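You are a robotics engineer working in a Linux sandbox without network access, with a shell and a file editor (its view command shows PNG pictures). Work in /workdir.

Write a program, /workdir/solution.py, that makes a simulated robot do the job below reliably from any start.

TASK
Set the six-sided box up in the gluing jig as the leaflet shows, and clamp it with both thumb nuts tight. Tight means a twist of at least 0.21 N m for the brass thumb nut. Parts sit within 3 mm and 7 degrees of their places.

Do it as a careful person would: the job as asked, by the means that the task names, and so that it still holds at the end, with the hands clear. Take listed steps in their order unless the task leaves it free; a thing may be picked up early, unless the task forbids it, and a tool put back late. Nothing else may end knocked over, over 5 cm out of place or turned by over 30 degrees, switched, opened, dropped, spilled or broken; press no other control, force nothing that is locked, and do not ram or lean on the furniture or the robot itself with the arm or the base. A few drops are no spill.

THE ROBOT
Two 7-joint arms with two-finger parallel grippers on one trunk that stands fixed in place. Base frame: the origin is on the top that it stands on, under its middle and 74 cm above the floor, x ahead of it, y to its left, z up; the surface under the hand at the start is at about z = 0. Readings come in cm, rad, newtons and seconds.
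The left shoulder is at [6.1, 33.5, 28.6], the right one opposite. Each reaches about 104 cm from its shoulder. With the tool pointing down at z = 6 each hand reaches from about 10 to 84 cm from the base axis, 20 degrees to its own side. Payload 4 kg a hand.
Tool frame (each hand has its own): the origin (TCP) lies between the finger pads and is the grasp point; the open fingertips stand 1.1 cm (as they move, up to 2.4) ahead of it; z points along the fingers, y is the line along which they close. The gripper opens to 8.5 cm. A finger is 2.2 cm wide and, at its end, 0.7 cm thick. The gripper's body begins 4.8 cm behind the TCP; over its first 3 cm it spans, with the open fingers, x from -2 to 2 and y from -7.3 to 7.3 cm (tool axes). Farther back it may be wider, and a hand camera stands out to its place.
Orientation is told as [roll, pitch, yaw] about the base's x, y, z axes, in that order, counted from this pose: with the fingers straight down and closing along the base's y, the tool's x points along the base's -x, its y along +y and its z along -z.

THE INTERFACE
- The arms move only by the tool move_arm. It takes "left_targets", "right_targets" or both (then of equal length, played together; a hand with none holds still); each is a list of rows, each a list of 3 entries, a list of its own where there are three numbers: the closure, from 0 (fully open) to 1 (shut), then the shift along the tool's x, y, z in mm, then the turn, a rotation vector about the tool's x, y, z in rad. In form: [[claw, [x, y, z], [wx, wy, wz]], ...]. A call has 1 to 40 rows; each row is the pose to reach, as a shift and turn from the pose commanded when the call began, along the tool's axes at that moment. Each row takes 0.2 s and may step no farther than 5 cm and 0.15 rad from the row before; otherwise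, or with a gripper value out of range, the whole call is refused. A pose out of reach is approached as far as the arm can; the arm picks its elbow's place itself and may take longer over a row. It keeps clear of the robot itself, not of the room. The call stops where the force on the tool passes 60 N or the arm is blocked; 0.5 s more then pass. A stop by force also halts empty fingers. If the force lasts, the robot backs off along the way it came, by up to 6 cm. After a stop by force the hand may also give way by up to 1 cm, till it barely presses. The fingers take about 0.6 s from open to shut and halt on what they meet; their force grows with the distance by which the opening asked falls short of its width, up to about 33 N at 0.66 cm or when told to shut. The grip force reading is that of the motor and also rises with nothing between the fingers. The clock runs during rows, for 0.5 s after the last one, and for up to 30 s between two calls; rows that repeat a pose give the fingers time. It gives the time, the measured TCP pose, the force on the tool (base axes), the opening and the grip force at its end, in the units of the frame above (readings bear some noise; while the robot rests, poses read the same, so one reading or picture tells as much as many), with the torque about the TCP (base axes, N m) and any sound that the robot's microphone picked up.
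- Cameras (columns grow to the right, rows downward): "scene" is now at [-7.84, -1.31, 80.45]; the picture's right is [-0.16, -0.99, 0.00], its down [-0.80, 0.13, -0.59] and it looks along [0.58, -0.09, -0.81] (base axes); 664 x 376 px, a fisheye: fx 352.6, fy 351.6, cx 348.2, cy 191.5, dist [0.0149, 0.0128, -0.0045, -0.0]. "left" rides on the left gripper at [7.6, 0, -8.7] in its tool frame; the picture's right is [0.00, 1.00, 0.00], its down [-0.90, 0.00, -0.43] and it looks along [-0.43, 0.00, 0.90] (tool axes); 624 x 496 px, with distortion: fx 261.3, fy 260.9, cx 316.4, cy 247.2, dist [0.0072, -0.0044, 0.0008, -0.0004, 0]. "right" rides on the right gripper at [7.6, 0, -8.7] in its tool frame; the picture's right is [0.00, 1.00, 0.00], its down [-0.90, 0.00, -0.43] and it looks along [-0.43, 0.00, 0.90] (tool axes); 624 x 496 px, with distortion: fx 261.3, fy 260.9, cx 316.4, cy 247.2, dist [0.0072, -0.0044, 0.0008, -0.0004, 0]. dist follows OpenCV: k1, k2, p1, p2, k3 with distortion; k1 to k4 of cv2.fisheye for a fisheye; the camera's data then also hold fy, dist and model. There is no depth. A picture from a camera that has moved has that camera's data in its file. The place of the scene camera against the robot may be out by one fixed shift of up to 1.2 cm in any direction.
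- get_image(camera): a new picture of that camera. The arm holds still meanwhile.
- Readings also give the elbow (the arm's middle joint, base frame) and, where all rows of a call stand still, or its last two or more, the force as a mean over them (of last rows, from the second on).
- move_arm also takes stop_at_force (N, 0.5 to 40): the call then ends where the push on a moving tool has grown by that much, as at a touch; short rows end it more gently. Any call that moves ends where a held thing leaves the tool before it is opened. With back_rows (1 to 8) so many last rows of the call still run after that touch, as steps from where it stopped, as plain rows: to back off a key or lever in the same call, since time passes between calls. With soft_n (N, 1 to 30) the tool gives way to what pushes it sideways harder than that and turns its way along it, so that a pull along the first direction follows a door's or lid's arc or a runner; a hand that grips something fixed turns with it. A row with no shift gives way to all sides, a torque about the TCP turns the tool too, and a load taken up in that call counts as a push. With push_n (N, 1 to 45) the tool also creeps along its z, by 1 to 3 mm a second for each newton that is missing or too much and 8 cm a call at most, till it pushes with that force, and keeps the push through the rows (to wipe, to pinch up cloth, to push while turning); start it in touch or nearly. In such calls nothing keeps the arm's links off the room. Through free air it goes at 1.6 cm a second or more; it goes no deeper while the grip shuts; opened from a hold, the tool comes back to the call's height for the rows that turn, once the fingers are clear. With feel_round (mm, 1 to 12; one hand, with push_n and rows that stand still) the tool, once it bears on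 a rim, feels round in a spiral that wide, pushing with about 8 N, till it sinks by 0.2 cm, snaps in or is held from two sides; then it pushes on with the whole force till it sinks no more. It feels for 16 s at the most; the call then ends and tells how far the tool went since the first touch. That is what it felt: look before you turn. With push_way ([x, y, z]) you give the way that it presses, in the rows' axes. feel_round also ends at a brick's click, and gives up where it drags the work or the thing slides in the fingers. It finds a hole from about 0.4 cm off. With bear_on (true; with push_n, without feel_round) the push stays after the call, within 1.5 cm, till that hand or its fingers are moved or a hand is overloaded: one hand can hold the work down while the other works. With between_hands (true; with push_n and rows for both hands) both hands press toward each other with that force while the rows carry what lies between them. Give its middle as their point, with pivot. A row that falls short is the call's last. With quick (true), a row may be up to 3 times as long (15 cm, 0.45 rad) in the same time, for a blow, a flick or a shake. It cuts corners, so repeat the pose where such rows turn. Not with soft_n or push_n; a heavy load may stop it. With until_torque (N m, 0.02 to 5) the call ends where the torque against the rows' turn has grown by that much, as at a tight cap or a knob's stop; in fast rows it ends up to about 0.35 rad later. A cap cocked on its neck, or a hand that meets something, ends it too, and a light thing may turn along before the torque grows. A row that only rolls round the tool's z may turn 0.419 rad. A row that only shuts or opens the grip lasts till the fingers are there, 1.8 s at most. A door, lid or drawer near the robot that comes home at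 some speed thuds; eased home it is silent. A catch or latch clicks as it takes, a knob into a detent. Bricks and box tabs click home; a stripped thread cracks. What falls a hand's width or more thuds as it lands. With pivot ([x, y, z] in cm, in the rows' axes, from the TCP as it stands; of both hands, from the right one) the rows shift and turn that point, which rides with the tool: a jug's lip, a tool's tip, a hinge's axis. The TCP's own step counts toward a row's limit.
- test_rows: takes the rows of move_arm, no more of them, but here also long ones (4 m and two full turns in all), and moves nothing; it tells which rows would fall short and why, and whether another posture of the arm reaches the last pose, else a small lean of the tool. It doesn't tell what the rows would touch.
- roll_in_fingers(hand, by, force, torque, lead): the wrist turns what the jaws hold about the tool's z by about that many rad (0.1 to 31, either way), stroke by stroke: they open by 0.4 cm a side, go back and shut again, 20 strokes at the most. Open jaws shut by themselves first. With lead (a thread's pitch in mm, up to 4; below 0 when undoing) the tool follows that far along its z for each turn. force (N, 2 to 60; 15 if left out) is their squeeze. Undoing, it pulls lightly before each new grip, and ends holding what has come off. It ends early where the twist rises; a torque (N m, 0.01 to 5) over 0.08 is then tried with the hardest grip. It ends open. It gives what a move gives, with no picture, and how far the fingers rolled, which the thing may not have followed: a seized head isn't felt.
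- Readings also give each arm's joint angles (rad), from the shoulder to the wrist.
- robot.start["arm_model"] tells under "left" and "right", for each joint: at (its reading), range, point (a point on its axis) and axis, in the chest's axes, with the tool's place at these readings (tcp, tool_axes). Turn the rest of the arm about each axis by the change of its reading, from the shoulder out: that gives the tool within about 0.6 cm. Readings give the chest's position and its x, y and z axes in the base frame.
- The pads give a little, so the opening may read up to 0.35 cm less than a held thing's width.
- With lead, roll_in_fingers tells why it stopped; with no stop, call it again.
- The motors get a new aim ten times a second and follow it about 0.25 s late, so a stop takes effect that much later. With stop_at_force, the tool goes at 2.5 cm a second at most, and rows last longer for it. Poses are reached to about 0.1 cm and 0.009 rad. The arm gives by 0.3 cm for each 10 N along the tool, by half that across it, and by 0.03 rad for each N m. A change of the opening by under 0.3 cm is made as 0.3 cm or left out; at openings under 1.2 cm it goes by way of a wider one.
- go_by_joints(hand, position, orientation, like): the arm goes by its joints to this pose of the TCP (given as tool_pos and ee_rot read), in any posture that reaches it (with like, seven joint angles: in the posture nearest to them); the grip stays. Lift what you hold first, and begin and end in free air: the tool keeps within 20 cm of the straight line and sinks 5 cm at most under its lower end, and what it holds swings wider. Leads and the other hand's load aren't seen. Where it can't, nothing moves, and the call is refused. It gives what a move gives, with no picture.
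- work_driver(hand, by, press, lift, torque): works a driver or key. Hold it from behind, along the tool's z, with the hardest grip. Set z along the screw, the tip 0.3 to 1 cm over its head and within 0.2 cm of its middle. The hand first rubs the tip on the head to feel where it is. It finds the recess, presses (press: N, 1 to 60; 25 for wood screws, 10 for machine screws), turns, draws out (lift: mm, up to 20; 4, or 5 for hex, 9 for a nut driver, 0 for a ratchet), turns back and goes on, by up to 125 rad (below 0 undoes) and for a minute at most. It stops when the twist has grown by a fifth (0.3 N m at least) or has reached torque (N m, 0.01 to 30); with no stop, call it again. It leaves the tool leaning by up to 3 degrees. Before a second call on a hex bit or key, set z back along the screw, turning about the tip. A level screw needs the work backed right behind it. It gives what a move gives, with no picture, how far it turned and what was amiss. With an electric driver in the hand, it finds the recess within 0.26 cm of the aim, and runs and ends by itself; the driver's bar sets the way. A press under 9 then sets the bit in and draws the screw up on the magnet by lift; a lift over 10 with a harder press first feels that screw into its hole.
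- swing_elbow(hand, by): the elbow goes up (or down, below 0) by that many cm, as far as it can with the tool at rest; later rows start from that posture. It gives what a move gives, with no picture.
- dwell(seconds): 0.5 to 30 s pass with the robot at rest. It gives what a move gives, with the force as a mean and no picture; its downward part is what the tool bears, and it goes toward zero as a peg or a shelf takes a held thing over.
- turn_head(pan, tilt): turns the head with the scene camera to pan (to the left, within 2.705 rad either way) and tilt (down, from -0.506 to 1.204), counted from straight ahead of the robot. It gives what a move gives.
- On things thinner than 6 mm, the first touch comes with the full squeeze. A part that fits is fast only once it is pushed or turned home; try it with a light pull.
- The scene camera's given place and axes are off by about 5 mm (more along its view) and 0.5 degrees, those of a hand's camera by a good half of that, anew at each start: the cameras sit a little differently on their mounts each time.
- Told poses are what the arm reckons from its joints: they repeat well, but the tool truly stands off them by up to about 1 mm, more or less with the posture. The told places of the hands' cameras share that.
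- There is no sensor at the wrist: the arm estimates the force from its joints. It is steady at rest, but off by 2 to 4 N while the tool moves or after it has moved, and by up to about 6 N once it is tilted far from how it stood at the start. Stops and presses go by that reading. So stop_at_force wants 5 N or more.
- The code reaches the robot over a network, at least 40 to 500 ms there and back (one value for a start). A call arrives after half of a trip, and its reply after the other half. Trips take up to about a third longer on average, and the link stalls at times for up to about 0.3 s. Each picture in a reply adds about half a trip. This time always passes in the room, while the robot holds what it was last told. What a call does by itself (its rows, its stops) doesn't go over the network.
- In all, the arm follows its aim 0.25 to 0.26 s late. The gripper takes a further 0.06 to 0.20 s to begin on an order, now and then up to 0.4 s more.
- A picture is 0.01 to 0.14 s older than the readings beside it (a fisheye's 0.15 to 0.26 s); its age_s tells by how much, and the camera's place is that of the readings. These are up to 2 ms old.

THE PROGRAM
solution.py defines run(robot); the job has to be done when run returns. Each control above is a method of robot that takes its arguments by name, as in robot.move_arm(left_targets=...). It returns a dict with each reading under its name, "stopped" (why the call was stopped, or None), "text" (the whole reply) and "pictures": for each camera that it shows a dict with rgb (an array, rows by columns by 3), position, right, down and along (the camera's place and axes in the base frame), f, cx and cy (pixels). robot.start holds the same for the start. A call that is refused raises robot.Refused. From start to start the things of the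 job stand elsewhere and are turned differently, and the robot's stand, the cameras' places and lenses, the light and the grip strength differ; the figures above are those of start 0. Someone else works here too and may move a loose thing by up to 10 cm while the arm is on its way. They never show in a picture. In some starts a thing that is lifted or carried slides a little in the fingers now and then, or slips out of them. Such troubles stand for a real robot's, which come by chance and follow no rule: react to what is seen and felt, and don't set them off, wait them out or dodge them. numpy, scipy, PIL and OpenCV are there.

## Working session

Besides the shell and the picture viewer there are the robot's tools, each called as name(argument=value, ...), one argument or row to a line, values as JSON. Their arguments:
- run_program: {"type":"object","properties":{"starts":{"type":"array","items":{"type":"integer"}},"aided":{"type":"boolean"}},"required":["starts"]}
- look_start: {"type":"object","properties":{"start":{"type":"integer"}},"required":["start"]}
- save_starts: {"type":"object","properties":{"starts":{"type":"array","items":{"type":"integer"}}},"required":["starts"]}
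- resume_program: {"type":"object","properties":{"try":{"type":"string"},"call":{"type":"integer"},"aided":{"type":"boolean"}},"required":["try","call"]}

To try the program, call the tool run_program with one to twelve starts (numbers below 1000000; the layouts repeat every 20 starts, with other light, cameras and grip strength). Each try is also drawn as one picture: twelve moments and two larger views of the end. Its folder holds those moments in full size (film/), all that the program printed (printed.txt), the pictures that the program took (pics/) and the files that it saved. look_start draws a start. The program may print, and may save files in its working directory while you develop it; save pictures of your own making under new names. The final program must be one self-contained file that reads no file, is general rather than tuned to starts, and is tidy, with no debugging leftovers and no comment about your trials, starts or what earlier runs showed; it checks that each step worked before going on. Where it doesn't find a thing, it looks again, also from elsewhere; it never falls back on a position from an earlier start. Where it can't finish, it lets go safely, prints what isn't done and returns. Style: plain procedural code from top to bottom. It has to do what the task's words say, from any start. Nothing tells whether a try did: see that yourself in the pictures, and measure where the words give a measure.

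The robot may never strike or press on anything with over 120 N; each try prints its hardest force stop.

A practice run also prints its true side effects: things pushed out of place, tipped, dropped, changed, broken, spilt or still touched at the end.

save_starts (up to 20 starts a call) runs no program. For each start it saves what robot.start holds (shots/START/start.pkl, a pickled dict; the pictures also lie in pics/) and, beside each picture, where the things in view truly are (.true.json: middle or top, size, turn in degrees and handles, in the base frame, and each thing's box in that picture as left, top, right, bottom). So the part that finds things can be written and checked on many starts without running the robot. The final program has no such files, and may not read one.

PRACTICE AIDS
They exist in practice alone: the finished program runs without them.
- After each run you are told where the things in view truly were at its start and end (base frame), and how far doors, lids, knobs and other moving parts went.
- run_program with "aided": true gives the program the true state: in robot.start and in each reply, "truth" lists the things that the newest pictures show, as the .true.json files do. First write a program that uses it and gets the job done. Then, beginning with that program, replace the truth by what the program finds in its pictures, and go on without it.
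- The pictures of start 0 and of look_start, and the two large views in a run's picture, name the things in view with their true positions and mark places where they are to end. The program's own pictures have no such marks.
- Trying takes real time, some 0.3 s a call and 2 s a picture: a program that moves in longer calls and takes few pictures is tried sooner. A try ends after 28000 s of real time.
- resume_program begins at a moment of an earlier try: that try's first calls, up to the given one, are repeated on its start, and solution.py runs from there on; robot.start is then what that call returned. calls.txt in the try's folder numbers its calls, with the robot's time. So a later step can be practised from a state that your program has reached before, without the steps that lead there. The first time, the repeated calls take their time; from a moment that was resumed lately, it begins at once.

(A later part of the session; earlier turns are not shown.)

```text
truly, at the start (base frame, cm): small wall board middle [31.0, 18.5, 2.9], turned -90.0 degrees; small wall board middle [34.6, 18.5, 2.9], turned -90.0 degrees; small wall board middle [38.2, 18.5, 2.9], turned -90.0 degrees; small wall board middle [41.8, 18.5, 2.9], turned -90.0 degrees; small wall board middle [45.4, 18.5, 2.9], turned -90.0 degrees; small wall board middle [49.0, 18.5, 2.9], turned -90.0 degrees; red corner block middle [26.9, -21.5, 2.8], turned 29.0 degrees; red corner block middle [40.4, -50.8, 2.8], turned 95.0 degrees; red corner block middle [46.6, -25.3, 2.8], turned -137.0 degrees; red corner block middle [11.5, -21.7, 2.8], turned 147.0 degrees; red corner block middle [15.4, -34.0, 2.8], turned -175.0 degrees; red corner block middle [28.5, -31.0, 2.8], turned -44.0 degrees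; six-sided bottom board middle [33.0, 32.5, 5.9], turned -180.0 degrees; pressing pad middle [48.9, 30.4, 1.5], turned -74.0 degrees; green clamp bar middle [17.4, 2.1, 0.7], turned 54.0 degrees; brass thumb nut middle [41.4, -18.9, 0.9], turned -28.0 degrees
truly, at the end (base frame, cm): small wall board middle [41.5, 1.6, 3.5], turned -60.0 degrees; small wall board middle [36.9, 4.2, 6.9], turned 180.0 degrees; small wall board middle [38.2, 18.5, 2.9], turned -90.0 degrees; small wall board middle [41.8, 18.5, 2.9], turned -90.0 degrees; small wall board middle [45.4, 18.5, 2.9], turned -90.0 degrees; small wall board middle [49.0, 18.5, 2.9], turned -90.0 degrees; red corner block middle [26.9, -21.5, 2.8], turned 29.0 degrees; red corner block middle [40.4, -50.8, 2.8], turned 95.0 degrees; red corner block middle [46.6, -25.3, 2.8], turned -137.0 degrees; red corner block middle [11.5, -21.7, 2.8], turned 147.0 degrees; red corner block middle [15.4, -34.0, 2.8], turned -175.0 degrees; red corner block middle [28.5, -31.0, 2.8], turned -44.0 degrees; six-sided bottom board middle [33.0, 32.5, 5.9], turned -180.0 degrees; pressing pad middle [48.9, 30.4, 1.5], turned -74.0 degrees; green clamp bar middle [17.4, 2.1, 0.7], turned 54.0 degrees; brass thumb nut middle [41.4, -18.9, 0.9], turned -28.0 degrees
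1 0.0 -0.1) force [-1.0, -0.1, 6.6]
[103 234s] TRUE held small wall board off in part axes [ 0.01  0.04 -0.02] tilt 0 yaw 180.0 believed (36.99 4.17 1.27 | 0.2 0.1 -0.3)
[103 234s] seen_home False pic 32 short 0.03
[106 238s] TRUE held small wall board off in part axes [ 0.01  0.01 -0.05] tilt 0 yaw 180.0 believed (36.99 4.60 8.20 | 0.2 0.1 -0.3)
[106 238s] measure_grip right True pic 33 support 0.91 change in part frame (0.00 0.00 0.00 | 0.0 0.0 -0.0)
[107 238s] TRUE held small wall board off in part axes [ 0.01  0.11 -0.05] tilt 0 yaw 180.0 believed (36.99 4.60 8.20 | 0.2 0.1 -0.3)
[107 238s] measure_grip left True pic 34 support 1.00 change in part frame (0.02 -0.00 0.00 | 0.0 0.1 0.0)
[107 238s] jig_in pic 34 support 0.84 at (-0.02 -0.03 0.00 | 0.0 0.0 -0.0)
[110 247s] move_arm left (-2.23 5.12 6.30 | 179.8 30.1 179.8) [0.2, -1.4, 3.2] 0.29 stopped in row 15 (left hand): the force on the tool changed by as muc 
[110 247s] lower_into True off (0.00 0.01 0.01 | 0.2 0.1 -0.0) force [0.2, -1.4, 3.2]
[111 247s] TRUE held small wall board off in part axes [ 0.01  0.04 -0.  ] tilt 0 yaw 180.0 believed (36.99 4.18 1.25 | 0.3 0.2 -0.2)
[111 247s] seen_home False pic 35 short 0.02
[115 252s] TRUE held small wall board off in part axes [-0.05 -0.02 -0.01] tilt 0 yaw 180.0 believed (36.94 4.63 8.26 | 0.2 0.2 -0.3)
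[115 252s] measure_grip right True pic 36 support 0.95 change in part frame (0.00 0.00 0.00 | -0.0 0.0 0.0)
[116 252s] TRUE held small wall board off in part axes [-0.05 -0.02 -0.01] tilt 0 yaw 180.0 believed (36.94 4.63 8.26 | 0.2 0.2 -0.3)
[116 252s] measure_grip left True pic 37 support 1.00 change in part frame (-0.00 -0.00 -0.01 | 0.0 0.0 -0.0)
[116 252s] jig_in pic 37 support 0.84 at (-0.02 -0.02 0.00 | 0.0 0.0 -0.0)
[119 261s] move_arm left (-2.24 5.10 6.30 | 179.8 30.1 179.8) [0.6, -1.0, 3.6] 0.29 stopped in row 15 (left hand): the force on the tool changed by as muc 
[119 261s] lower_into True off (-0.01 -0.02 0.01 | 0.1 0.1 -0.0) force [0.6, -1.0, 3.6]
[120 261s] TRUE held small wall board off in part axes [0.02 0.06 0.  ] tilt 0 yaw 180.0 believed (36.97 4.15 1.25 | 0.2 0.2 -0.3)
[120 261s] seen_home False pic 38 short 0.01
[121 263s] insert False
[122 263s] TRUE held small wall board off in part axes [-0.07 -0.   -0.02] tilt 0 yaw 180.0 believed (36.96 4.21 4.67 | 0.2 0.2 -0.1)
[123 263s] TRUE held small wall board off in part axes [-0.07 -0.   -0.02] tilt 0 yaw 180.0 believed (36.96 4.21 4.67 | 0.2 0.2 -0.1)
Not done: wall
[123 263s] cpu 14

start 18: the program ran to its end; ended at 302 s after 154 calls; force stops 0; side effects: hex wall is still touched; picture: runs/014_start18/film.png
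truly, at the start (base frame, cm): small wall board middle [31.0, 18.5, 2.9], turned -90.0 degrees; small wall board middle [34.6, 18.5, 2.9], turned -90.0 degrees; small wall board middle [38.2, 18.5, 2.9], turned -90.0 degrees; small wall board middle [41.8, 18.5, 2.9], turned -90.0 degrees; small wall board middle [45.4, 18.5, 2.9], turned -90.0 degrees; small wall board middle [49.0, 18.5, 2.9], turned -90.0 degrees; red corner block middle [41.1, -17.0, 2.8], turned 140.0 degrees; red corner block middle [48.4, -37.0, 2.8], turned 5.0 degrees; red corner block middle [29.6, -16.5, 2.8], turned 112.0 degrees; red corner block middle [31.7, -29.4, 2.8], turned -133.0 degrees; red corner block middle [22.8, -6.4, 2.8], turned 172.0 degrees; red corner block middle [38.8, -28.8, 2.8], turned -144.0 degrees; six-sided bottom board middle [33.0, 32.5, 5.9], turned 180.0 degrees; pressing pad middle [41.4, 30.2, 1.5], turned 86.0 degrees; green clamp bar middle [57.7, -22.9, 0.7], turned 20.0 degrees; brass thumb nut middle [20.4, -18.8, 0.9], turned -70.0 degrees
truly, at the end (base frame, cm): small wall board middle [41.4, 1.6, 3.5], turned -60.0 degrees; small wall board middle [36.9, 4.2, 6.9], turned -180.0 degrees; small wall board middle [38.2, 18.5, 2.9], turned -90.0 degrees; small wall board middle [41.8, 18.5, 2.9], turned -90.0 degrees; small wall board middle [45.4, 18.5, 2.9], turned -90.0 degrees; small wall board middle [49.0, 18.5, 2.9], turned -90.0 degrees; red corner block middle [41.1, -17.0, 2.8], turned 140.0 degrees; red corner block middle [48.4, -37.0, 2.8], turned 5.0 degrees; red corner block middle [29.6, -16.5, 2.8], turned 112.0 degrees; red corner block middle [31.7, -29.4, 2.8], turned -133.0 degrees; red corner block middle [22.8,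 -6.4, 2.8], turned 172.0 degrees; red corner block middle [38.8, -28.8, 2.8], turned -144.0 degrees; six-sided bottom board middle [33.0, 32.5, 5.9], turned 180.0 degrees; pressing pad middle [41.4, 30.2, 1.5], turned 86.0 degrees; green clamp bar middle [57.7, -22.9, 0.7], turned 20.0 degrees; brass thumb nut middle [20.4, -18.8, 0.9], turned -70.0 degrees
 by as much 
[132 271s] feel_for_seat True off (0.08 -0.08 1.15 | -0.0 -0.2 -0.0) force [0.1, -0.9, 2.6]
[133 274s] lower_into True off (0.07 -0.08 -0.01 | 0.0 -0.4 0.0) force [2.8, 0.8, 4.5]
[134 274s] TRUE held small wall board off in part axes [ 0.05  0.04 -0.05] tilt 0 yaw -180.0 believed (36.97 4.07 1.30 | 0.1 -0.3 0.1)
[134 274s] seen_home False pic 36 short -0.02
[138 279s] TRUE held small wall board off in part axes [ 0.07  0.06 -0.02] tilt 1 yaw -180.0 believed (36.83 4.65 8.27 | 0.1 0.1 0.1)
[138 279s] measure_grip right True pic 37 support 0.88 change in part frame (0.00 0.00 0.00 | -0.0 0.0 0.0)
[139 279s] TRUE held small wall board off in part axes [ 0.07 -0.04 -0.02] tilt 1 yaw -180.0 believed (36.83 4.65 8.27 | 0.1 0.1 0.1)
[139 279s] measure_grip left True pic 38 support 1.00 change in part frame (0.02 0.00 0.01 | 0.0 -0.0 0.0)
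[139 279s] jig_in pic 38 support 0.90 at (0.03 0.01 0.00 | 0.0 0.0 0.0)
[142 287s] lower_into True off (0.05 0.02 0.00 | -0.0 -0.1 0.1) force [0.2, 0.8, 4.6]
[143 287s] TRUE held small wall board off in part axes [ 0.06  0.03 -0.06] tilt 1 yaw -180.0 believed (36.94 4.17 1.31 | 0.1 0.0 0.2)
[143 287s] seen_home False pic 39 short 0.00
[146 291s] TRUE held small wall board off in part axes [ 0.08  0.01 -0.1 ] tilt 1 yaw -180.0 believed (36.81 4.60 8.25 | 0.1 0.1 0.1)
[146 291s] measure_grip right True pic 40 support 0.93 change in part frame (-0.00 0.00 0.00 | 0.0 0.0 0.0)
[147 291s] TRUE held small wall board off in part axes [0.08 0.01 0.  ] tilt 1 yaw -180.0 believed (36.81 4.60 8.25 | 0.1 0.1 0.1)
[147 291s] measure_grip left True pic 41 support 1.00 change in part frame (0.01 -0.00 0.00 | 0.0 -0.0 -0.0)
[147 291s] jig_in pic 41 support 0.89 at (0.05 -0.02 0.00 | 0.0 0.0 0.1)
[150 300s] move_arm left (-2.16 5.16 6.35 | -180.0 30.0 -180.0) [-0.4, -0.1, 2.5] 0.27 stopped in row 15 (left hand): the force on the tool changed by as muc 
[150 300s] lower_into True off (0.03 0.02 0.01 | -0.0 -0.0 -0.1) force [-0.4, -0.1, 2.5]
[151 300s] TRUE held small wall board off in part axes [ 0.06  0.05 -0.07] tilt 1 yaw -180.0 believed (36.94 4.15 1.32 | 0.1 0.1 0.1)
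[151 300s] seen_home False pic 42 short 0.01
[152 302s] insert False
[153 302s] TRUE held small wall board off in part axes [-0.01  0.04 -0.05] tilt 1 yaw -180.0 believed (36.91 4.16 4.70 | 0.1 0.1 0.1)
[154 302s] TRUE held small wall board off in part axes [-0.01  0.04 -0.05] tilt 1 yaw -180.0 believed (36.91 4.16 4.70 | 0.1 0.1 0.1)
Not done: wall
[154 302s] cpu 17
```

```bash
cd /workdir && wc -l src/*.py && cat build.sh && cat src/a_geo.py src/b_arm.py
```

```text
  232 src/a_geo.py
  270 src/b_arm.py
  178 src/c_see.py
  198 src/d_find.py
  110 src/dev.py
  283 src/e_move.py
  234 src/f_job.py
 1505 total
#!/bin/sh
# build.sh            plain
# build.sh dev [run call]
cd /workdir/src; cat [a-h]_*.py > ../solution.py
if [ -n "$1" ]; then cat dev.py >> ../solution.py; fi
if [ -n "$3" ]; then echo "RESUME = ($2, $3)" >> ../solution.py; fi
if [ -n "$4" ]; then cat $4 >> ../solution.py; fi
cd ..; python3 -m py_compile solution.py
"""Sets the six-sided box up in the gluing jig and clamps it with both thumb nuts.

The leaflet's order: six walls, six corner blocks, bottom board, pressing pad, clamp bar, two nuts.
Every part is found by fitting its edges to pictures of the hand cameras, measured again in the
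fingers, set in its place by feel and then checked by eye.

Lengths are in cm and angles in degrees (joints in rad). A pose is a 4 x 4 matrix. Once the jig is
found, poses are told in its frame: the origin on the bench under its middle, x away from the robot,
the studs along y.
"""
import functools
import itertools

import cv2
import numpy as np
from numpy.linalg import inv, norm
from scipy.spatial.transform import Rotation


# ---------------------------------------------------------------- geometry

def frame(x=0.0, y=0.0, z=0.0, yaw=0.0, pitch=0.0, roll=0.0):
    pose = np.eye(4)
    pose[:3, :3] = Rotation.from_euler("xyz", [roll, pitch, yaw], degrees=True).as_matrix()
    pose[:3, 3] = x, y, z
    return pose


def twist(vector):
    """The pose given by a shift and a rotation vector."""
    pose = np.eye(4)
    pose[:3, :3] = cv2.Rodrigues(np.array(vector[3:], float))[0]
    pose[:3, 3] = vector[:3]
    return pose


def untwist(pose):
    return np.r_[pose[:3, 3], Rotation.from_matrix(pose[:3, :3]).as_rotvec()]


def moved(pose, points):
    return np.asarray(points, float) @ pose[:3, :3].T + pose[:3, 3]


def raised(pose, by):
    return frame(z=by) @ pose


def gap(one, other):
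    """How far two poses are apart: the distance and the angle."""
    step = untwist(inv(one) @ other)
    return norm(step[:3]), np.degrees(norm(step[3:]))


def box(x, y, z):
    """A box from its ranges, as its middle's pose and its half sizes."""
    low, high = np.array([x, y, z], float).T
    return frame(*(low + high) / 2), (high - low) / 2


def placed(pose, boxes):
    return [(pose @ middle, half) for middle, half in boxes]


def swollen(boxes, by):
    return [(middle, half + by) for middle, half in boxes]


def corners(boxes):
    signs = np.array(list(itertools.product((-1, 1), repeat=3)))
    return np.vstack([moved(middle, signs * half) for middle, half in boxes])


def skin(boxes, step=0.7):
    """Points all over the faces of boxes."""
    points = []
    for middle, half in boxes:
        axes = [np.linspace(-1, 1, int(2 * size / step) + 2) for size in half]
        grid = np.stack(np.meshgrid(*axes), -1).reshape(-1, 3)
        points.append(moved(middle, grid[np.abs(grid).max(1) == 1] * half))
    return np.vstack(points)


def distance(points, boxes):
    """Each point's distance from the nearest box, below 0 inside one."""
    nearest = np.full(len(points), 99.0)
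    for middle, half in boxes:
        out = np.abs((points - middle[:3, 3]) @ middle[:3, :3]) - half
        nearest = np.minimum(nearest, norm(np.maximum(out, 0), axis=1) + np.minimum(out.max(1), 0))
    return nearest


def hidden(place, points, boxes):
    """Which points lie behind a box, as seen from a place."""
    covered, nearly = np.zeros(len(points), bool), 1 - 0.3 / norm(points - place, axis=1)
    for middle, half in boxes:
        start, way = (place - middle[:3, 3]) @ middle[:3, :3], (points - place) @ middle[:3, :3] + 1e-9
        one, other = (-half - start) / way, (half - start) / way
        enters, leaves = np.minimum(one, other).max(1), np.maximum(one, other).min(1)
        covered |= (enters < leaves) & (enters > 0) & (enters < nearly)
    return covered


def polygon(radius, sides):
    turn = np.arange(sides) * 2 * np.pi / sides
    return radius * np.c_[np.cos(turn), np.sin(turn)]


def hexagon(half_width):
    return polygon(half_width / np.cos(np.pi / 6), 6)


def oblong(half_x, half_y):
    return np.array([(half_x, half_y), (-half_x, half_y), (-half_x, -half_y), (half_x, -half_y)])


def hex_boxes(half_width, z):
    side = half_width * np.tan(np.pi / 6)
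    slab = box((-side, side), (-half_width, half_width), z)
    return [(frame(yaw=yaw) @ slab[0], slab[1]) for yaw in (0, 60, 120)]


def solid(layers, step):
    """Samples of the edges of a solid whose outline is given at several heights.

    A row holds a point, the edge's direction and the normals of the two faces that meet there,
    each as long as its face is wide.
    """
    rings = [np.c_[outline, np.full(len(outline), z)] for z, outline in layers]
    count, outline = len(rings[0]), layers[0][1]
    sides = [np.cross(np.roll(low, -1, 0) - low, high - low) for low, high in zip(rings, rings[1:])]
    top = np.tile([0, 0, np.prod(np.ptp(outline, axis=0))], (count, 1))
    faces = [-top] + sides + [top]
    lines = [(ring[i], ring[(i + 1) % count], faces[k][i], faces[k + 1][i])
             for k, ring in enumerate(rings) for i in range(count)]
    lines += [(rings[k][i], rings[k + 1][i], faces[k + 1][i - 1], faces[k + 1][i])
              for k in range(len(sides)) for i in range(count)]
    rows = []
    for start, end, one, other in lines:
        length = norm(end - start)
        number = max(2 if start[2] == end[2] and count < 10 else 1, round(length / step))
        rows += [np.r_[start + (end - start) * (i + 0.5) / number, np.r_[end - start, one, other] / length]
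                 for i in range(number)]
    return np.array(rows)


def rim(outline, z, step, facing=1):
    """Samples of an outline that shows from above (or from below, with facing -1)."""
    rows = solid([(z - 1, outline), (z, outline)], step)
    rows = rows[rows[:, 2] == z]
    rows[:, 6:9] = rows[:, 9:12] = 0, 0, 9 * facing
    return rows


def turned(pose, rows):
    """Edge samples carried to a pose."""
    rows = (rows.reshape(-1, 3) @ pose[:3, :3].T).reshape(-1, 12)
    rows[:, :3] += pose[:3, 3]
    return rows


# ---------------------------------------------------------------- the jig, the parts and the bench

STUD_Y, STUD_TOP, WALL_TOP = 9.8, 11.2, 5.7
SIDES = [frame(yaw=30 + 60 * k) for k in range(6)]
TIPS = [frame(yaw=60 * k) for k in range(6)]

JIG_EDGES = np.vstack(
    [rim(hexagon(4.83), 2.6, 0.7), rim(oblong(10, 12.5), 1.2, 2.5)]
    + [turned(side @ frame(5.845), rim(oblong(0.38, 1.22), 2.6, 0.7)) for side in SIDES]
    + [turned(frame(y=y), rim(polygon(radius, sides), z, 1))
       for y in (-STUD_Y, STUD_Y) for radius, sides, z in ((0.3, 6, STUD_TOP), (0.82, 12, 8.95))])


def block_outline(apex):
    half = np.array([(0.9, 0.91), (0.48, 1.3), (-apex - 0.35, 1.3), (-apex - 0.7, 1.25)])
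    return np.vstack([half, (-apex, 0), half[::-1] * [1, -1]])


def holes(radius, height, places=(0,)):
    return np.vstack([turned(frame(x), rim(polygon(radius, 12), z, 1, facing))
                      for x in places for z, facing in ((0, -1), (height, 1))])


# A part's frame lies in the middle of its foot (a block's at its hole, with the notch toward -x).
EDGES = {
    "wall": solid([(0, oblong(2.85, 0.15)), (4.5, oblong(2.85, 0.15))], 0.3),
    "block": np.vstack([solid([(0, block_outline(0.98)), (0.4, block_outline(1.2)), (5.05, block_outline(1.2)),
                               (5.5, block_outline(0.98))], 0.4), holes(0.4, 5.5)]),
    "board": solid([(0, hexagon(5.3)), (0.3, hexagon(5.3))], 0.5),
    "pad": np.vstack([solid([(0, hexagon(5.2)), (0.9, hexagon(5.2))], 0.6), rim(polygon(1.78, 20), 2.9, 1)]),
    "bar": np.vstack([solid([(0, oblong(11.5, 1.3)), (1.3, oblong(11.5, 1.3))], 0.6),
                      holes(0.48, 1.3, (-STUD_Y, STUD_Y))]),
    "nut": np.vstack([solid([(0.5, polygon(1.45, 24)), (1.7, polygon(1.485, 24))], 0.45), holes(0.385, 1.7)]),
}
BOXES = {
    "wall": [box((-2.85, 2.85), (-0.15, 0.15), (0, 4.5))],
    "block": [box((-1.95, 0.9), (-1.3, 1.3), (0, 5.5))],
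    "board": hex_boxes(5.3, (0, 0.3)),
    "pad": hex_boxes(5.2, (0, 0.9)) + hex_boxes(1.7, (0.9, 2.9)),
    "bar": [box((-11.5, 11.5), (-1.3, 1.3), (0, 1.3))],
    "nut": hex_boxes(1.4, (0, 1.7)),
}
SEATS = {
    "wall": [side @ frame(5.15, 0, 1.2, yaw=90) for side in SIDES],
    "block": [tip @ frame(7.4, 0, 1.2) for tip in TIPS],
    "board": [frame(z=WALL_TOP)],
    "pad": [frame(z=6.0)],
    "bar": [frame(z=8.9, yaw=90)],
    "nut": [frame(0, y, 10.2) for y in (-STUD_Y, STUD_Y)],
}
HAND = {"wall": "left", "block": "right", "board": "left", "pad": "left", "bar": "right", "nut": "right"}
OTHER = {"left": "right", "right": "left"}

# What is fixed to the bench with the jig, as zones to keep out of.
BENCH_TOP = [box((-44, 40), (-65, 120), (-20, 0))]
JIG_BOXES = (
    [box((-10, 10), (-12.5, 12.5), (0, 1.2))] + hex_boxes(4.9, (1.2, 2.6))
    + [(side @ frame(5.8, 0, 1.9), np.array([0.45, 1.2, 0.7])) for side in SIDES]
    + [(tip @ frame(7.4, 0, 2.9), np.array([0.35, 0.35, 1.7])) for tip in TIPS]
    + [box((-r, r), (y - r, y + r), (1.2, top))
       for y in (-STUD_Y, STUD_Y) for r, top in ((0.8, 9), (0.4, STUD_TOP))])
LEAFLET_EDGES = turned(frame(pitch=-61) @ frame(15.3), rim(oblong(15.3, 21.3), 0, 1.5))
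LEAFLET_BOXES = [(frame(pitch=29) @ frame(4, 0, 15.3), np.array([4, 21.3, 15.3])), box((8, 20), (-21.3, 21.3), (0, 15))]
ROOM_BOXES = [
    box((-8.1, 14.1), (17, 22), (0, 2)),                                        # rack of the walls
    box((-6.2, -1.8), (30, 37), (0, 2)),                                        # holder of the board
    box((-11, 19), (44.3, 120), (0, 12)),                                       # the neighbouring kit
    box((17, 37), (68, 120), (0, 27)),                                          # its leaflet
    box((-60, 60), (-90, -63), (0, 150)),                                       # side wall
    box((37.3, 60), (-90, 120), (0, 150)),                                      # back wall
]


# ---------------------------------------------------------------- what is known while the job runs

STATE = {}


def begin(robot):
    STATE.clear()
    STATE.update(robot=robot, reading=robot.start, model=robot.start["arm_model"],
                 chest=np.array(robot.start["chest position"], float), fixed=[],
                 loose={kind: [] for kind in SEATS}, seated={kind: {} for kind in SEATS})
    for hand in OTHER:
        STATE[hand] = {"jig": np.eye(4), "mount_error": np.eye(4), "aim": None, "load": None, "bench_colour": None,
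                       "opening": reading(hand, "width")}
        STATE[hand]["mount"] = inv(tool(hand)) @ camera_pose(robot.start["pictures"][hand])


def reading(hand, name):
    return STATE["reading"][f"{hand}_{name}"]


def command(control, **arguments):
    """Calls a control of the robot, keeps its readings and tells why it stopped, if it did."""
    try:
        STATE["reading"] = getattr(STATE["robot"], control)(**arguments)
    except STATE["robot"].Refused as refusal:
        return f"refused: {refusal}"
    return STATE["reading"]["stopped"]


def obstacles(without=None):
    """The boxes of all that stands on the bench, the robot's own feet included."""
    feet = [box((-10, 6), (-5.5, 5.5), (0, 90))]
    feet += [box((1.2, 10.8), (y - 4.8, y + 4.8), (0, 24)) for y in (-33, 33)]
    boxes = placed(inv(STATE["right"]["jig"]), feet) + STATE["fixed"]
    for kind in SEATS:
        for pose in STATE["loose"][kind] + list(STATE["seated"][kind].values()):
            if pose is not without:
                boxes += placed(pose, BOXES[kind])
    return boxes


# ---------------------------------------------------------------- the arms

DOWN = np.diag([-1.0, 1.0, -1.0, 1.0])
JOINT_LIMITS = np.array([2.8, 2.0, 2.8, 2.46, 2.0, 1.92, 2.8])


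def tool_at(x, y, z, heading, lean=0.0):
    """A pose of the tool with the fingers down. Its camera looks toward the heading; lean tips the wrist that way."""
    return frame(x, y, z, yaw=heading, pitch=lean) @ DOWN


def tool(hand):
    told = frame(*reading(hand, "tool_pos"), *np.degrees(reading(hand, "ee_rot"))[::-1]) @ DOWN
    return inv(STATE[hand]["jig"]) @ told


def joints(hand):
    return np.array(reading(hand, "joint angles"), float)


def forward(hand, angles):
    """The tool's pose at these joint angles, and a point and the direction of each joint's axis."""
    model = STATE["model"][hand]
    pose = inv(STATE[hand]["jig"])
    pose[:3, 3] += pose[:3, :3] @ STATE["chest"]
    points, axes = [], []
    for axis, point, turn in zip(np.array(model["axis"]), np.array(model["point"]), angles - model["at"]):
        points.append(moved(pose, point))
        axes.append(pose[:3, :3] @ axis)
        step = twist(np.r_[0, 0, 0, axis / norm(axis) * turn])
        step[:3, 3] = point - step[:3, :3] @ point
        pose = pose @ step
    end = np.eye(4)
    end[:3, :3], end[:3, 3] = np.transpose(model["tool_axes"]), model["tcp"]
    return pose @ end, np.array(points), np.array(axes)


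def posture(hand, pose):
    """Joint angles for a pose with the elbow upright over the line from shoulder to wrist, or None."""
    told = STATE[hand]["jig"] @ pose
    out = moved(told, [0, 0, -31]) - STATE["chest"] - STATE["model"][hand]["point"][1]
    if not 25 < norm(out) < 72:
        return None
    swing = np.arctan2(out[1], out[0]) * np.sign(STATE["model"][hand]["axis"][0][2])
    elbow = np.arccos((out @ out - 42.1 ** 2 - 31.4 ** 2) / (2 * 42.1 * 31.4))
    shoulder = np.arccos(out[2] / norm(out)) - np.arcsin(31.4 * np.sin(elbow) / norm(out))
    angles = np.array([swing, shoulder, 0, elbow, 0, 0, 0])
    _, _, axes = forward(hand, angles)
    forearm = axes[4] * np.sign(axes[4] @ (inv(STATE[hand]["jig"])[:3, :3] @ out + [0, 0, -20]))
    bend = np.cross(forearm, pose[:3, 2])
    angles[4] = np.arctan(np.cross(axes[5], bend) @ axes[4] / (axes[5] @ bend + 1e-9))
    angles[5] = np.arctan2(forward(hand, angles)[2][5] @ bend, forearm @ pose[:3, 2])
    reached, _, axes = forward(hand, angles)
    angles[6] = np.arctan2(np.cross(reached[:3, 0], pose[:3, 0]) @ axes[6], reached[:3, 0] @ pose[:3, 0])
    for _ in range(20):
        reached, points, axes = forward(hand, angles)
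        turn = cv2.Rodrigues(pose[:3, :3] @ reached[:3, :3].T)[0].ravel()
        error = np.r_[(pose - reached)[:3, 3] / 30, turn]
        if np.abs(error).max() < 2e-3:
            return angles if np.all(np.abs(angles) < JOINT_LIMITS) else None
        slopes = np.r_[np.cross(axes, reached[:3, 3] - points).T / 30, axes.T]
        slopes[:, 2] *= 0.05
        angles += slopes.T @ np.linalg.solve(slopes @ slopes.T + 2e-4 * np.eye(6), error)
    return None


def fingertip(opening):
    """How far the fingertips stand ahead of the tool's origin."""
    return np.sqrt(5.75 ** 2 - (opening / 2 - 0.55) ** 2) - 3.3


@functools.lru_cache(maxsize=None)
def fingers(opening):
    """The boxes of the fingers and their linkage in the tool's frame."""
    inner, tip = opening / 2, fingertip(opening)
    knuckle = np.interp(opening, [0, 2.6, 4.3, 8.5], [5.7, 6.1, 6.3, 6.4]), np.interp(opening, [0, 8.5], [-6.2, -8.7])
    boxes = [box((-1.1, 1.1), (inner, inner + 0.75), (tip - 0.7, tip)),
             box((-1.1, 1.1), (inner, inner + 1.3), (tip - 4.2, tip - 0.7)),
             box((-1.4, 1.4), (inner, inner + 3.1), (tip - 5.5, tip - 4.2))]
    for start, end, half_width in (((inner + 2.5, tip - 5), knuckle, 1.2), ((inner + 0.7, tip - 4.6), (1.3, -7.7), 1.95)):
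        (y, z), (dy, dz) = np.add(start, end) / 2, np.subtract(end, start)
        boxes.append((frame(0, y, z, roll=np.degrees(np.arctan2(dz, dy))),
                      np.array([half_width, np.hypot(dy, dz) / 2 + 0.4, 0.65])))
    return boxes + placed(frame(yaw=180), boxes)


@functools.lru_cache(maxsize=None)
def hand_balls(opening):
    """The hand as balls (x, y, z, radius) in the tool's frame: fingers, body, camera and wrist."""
    points = skin(fingers(opening))
    body = [(0, -2, -8.3, 2.3), (0, 2, -8.3, 2.3), (0, 0, -12.5, 4.5), (-3.8, 0, -10.2, 2.9), (8.3, 0, -10, 2.6),
            (5.2, 0, -11.8, 1.6), (0, 0, -17, 4.5), (5, -2, -17.5, 3.2), (5, 2, -17.5, 3.2), (0, 0, -22, 4.8),
            (0, 0, -27, 5), (0, 0, -31, 6)]
    return np.vstack([np.c_[points, np.zeros(len(points))], body])


def arm_balls(hand, angles):
    _, points, _ = forward(hand, angles)
    line = np.vstack([np.linspace(points[1], points[3], 9), np.linspace(points[3], points[5], 7)])
    return np.c_[line, np.full(len(line), 5.5)]


def clearance(hand, pose, opening, boxes, angles=None):
    """The least distance of the hand from the boxes; with joint angles, of the arm and from the other arm too."""
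    balls = hand_balls(round(opening, 1)).copy()
    balls[:, :3] = moved(pose, balls[:, :3])
    near = [one for one in boxes if norm(one[0][:3, 3] - pose[:3, 3]) < norm(one[1]) + 14]
    thin = balls[:, 3] == 0
    least = distance(balls[thin, :3], near).min()
    thick = balls[~thin] if angles is None else np.vstack([balls[~thin], arm_balls(hand, angles)[3:]])
    least = min(least, (distance(thick[:, :3], boxes) - thick[:, 3]).min())
    return min(least, (thick[:, 2] - thick[:, 3]).min())


def arms_apart(hand, pose, angles):
    """The least distance between this arm, in the given posture, and the other one as it stands."""
    both = []
    for side, at, posed in ((hand, pose, angles), (OTHER[hand], tool(OTHER[hand]), joints(OTHER[hand]))):
        balls = np.vstack([hand_balls(0.0)[-12:], (0, 0, -3, 6)])
        balls[:, :3] = moved(at, balls[:, :3])
        both.append(np.vstack([balls, arm_balls(side, posed)]))
    one, other = both
    return (norm(one[:, None, :3] - other[:, :3], axis=2) - one[:, None, 3] - other[:, 3]).min()


def aim(hand):
    """The pose that the hand was last told to take."""
    told = STATE[hand]["aim"]
    return tool(hand) if told is None else inv(STATE[hand]["jig"]) @ told


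def play(hand, poses, **options):
    """Runs poses as rows of move_arm and tells why the arm stopped, if it did."""
    claw = 1 - min(STATE[hand]["opening"], 8.5) / 8.5
    for first in range(0, len(poses), 40):
        chunk = poses[first:first + 40]
        start = aim(hand)
        steps = [untwist(inv(start) @ pose) for pose in chunk]
        rows = [[claw, (step[:3] * 10).tolist(), step[3:].tolist()] for step in steps]
        stopped = command("move_arm", **{f"{hand}_targets": rows}, **options)
        STATE[hand]["aim"] = STATE[hand]["jig"] @ chunk[-1]
        if stopped or gap(tool(hand), chunk[-1])[0] > 1:
            way = [pose for one, other in zip([start] + chunk, chunk) for pose in line(one, other, 0.03)] + [start]
            nearest = min(way, key=lambda pose: norm((pose - tool(hand))[:3, 3]))
            touched = stopped and "as much as was asked" in stopped
            STATE[hand].update(aim=STATE[hand]["jig"] @ nearest if touched else None, astray=True)
            return stopped or "fell short"
    return None


def line(start, end, pace, turn=7.0):
    """Poses on the straight way from one pose to another, at most pace and turn apart."""
    length, angle = gap(start, end)
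    step = untwist(inv(start) @ end)
    count = int(max(length / pace, angle / turn)) + 1
    return [start @ twist(step * k / count) for k in range(1, count + 1)]


def slide(hand, pose, pace=2.0, **options):
    return play(hand, line(aim(hand), pose, pace) + [pose], **options)


def set_opening(hand, opening):
    STATE[hand]["opening"] = opening
    if abs(reading(hand, "width") - opening) > 0.1:
        play(hand, [aim(hand)] * 2)


def jump(hand, pose, angles):
    """Goes by the joints to a pose and a posture."""
    told = STATE[hand]["jig"] @ pose
    orientation = Rotation.from_matrix((told @ DOWN)[:3, :3]).as_euler("xyz")
    stopped = command("go_by_joints", hand=hand, position=told[:3, 3].tolist(), orientation=orientation.tolist(),
                      like=angles.tolist())
    STATE[hand].update(aim=None if stopped else told, astray=bool(stopped))
    return stopped


def route(hand, pose, level):
    """A way to a pose that first rises to a level, crosses over by the joints and then sinks, with its clearance."""
    start = aim(hand)
    top_start, top_end = (raised(one, max(0, level - one[2, 3])) for one in (start, pose))
    first = joints(hand) if top_start[2, 3] == start[2, 3] else posture(hand, top_start)
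    last = posture(hand, top_end)
    if first is None or last is None or np.abs(first - joints(hand))[4:].max() > 1:
        return -99, []
    sweep = [first + (last - first) * k / 16 for k in range(17)]
    across = [forward(hand, angles)[0] for angles in sweep]
    boxes, load = obstacles(), STATE[hand]["load"]
    least = 99
    for at, angles in zip(across[1:], sweep[1:]):
        least = min(least, clearance(hand, at, reading(hand, "width"), boxes, angles), arms_apart(hand, at, angles))
        if load:
            least = min(least, distance(skin(placed(at @ load["grip"], BOXES[load["kind"]]), 1.0), boxes).min())
    steps = np.array([gap(one, other) for one, other in zip(across, across[1:])]).max(0)
    count = int(max(steps[0] / 3.2, steps[1] / 7) * 16) + 1
    shares = np.cumsum(np.r_[0.4, 0.8, np.ones(count - 1), 0.8, 0.4])
    poses = line(start, top_start, 3) if top_start[2, 3] > start[2, 3] else []
    for share in shares / shares[-1]:
        error = untwist(inv(across[0]) @ top_start) * (1 - share) + untwist(inv(across[-1]) @ top_end) * share
        poses.append(forward(hand, first + (last - first) * share)[0] @ twist(error))
    return least, poses + line(top_end, pose, 3)


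def travel(hand, pose):
    """Takes the hand to a pose in free air, over all that is in the way. Tells whether it got there."""
    angles = posture(hand, pose)
    if angles is None:
        return False
    best = (-99, [])
    for level in (0, 15, 19, 23, 28, 34, 42):
        best = max(best, route(hand, pose, level), key=lambda way: way[0])
        if best[0] > 1.2:
            break
    if best[0] < 0.2:
        return False
    load = STATE[hand]["load"]
    if play(hand, best[1]) not in (None, "fell short") or (load and not still_held(hand)):
        return False
    off = gap(tool(hand), pose)
    if STATE[hand]["astray"] or off[0] > 0.15 or off[1] > 0.7 or np.abs(joints(hand) - angles)[[2, 3, 6]].max() > 0.3:
        return jump(hand, pose, angles) is None
    return True


def still_held(hand):
    return reading(hand, "width") > 0.12 and abs(reading(hand, "width") - STATE[hand]["load"]["width"]) < 0.3
```

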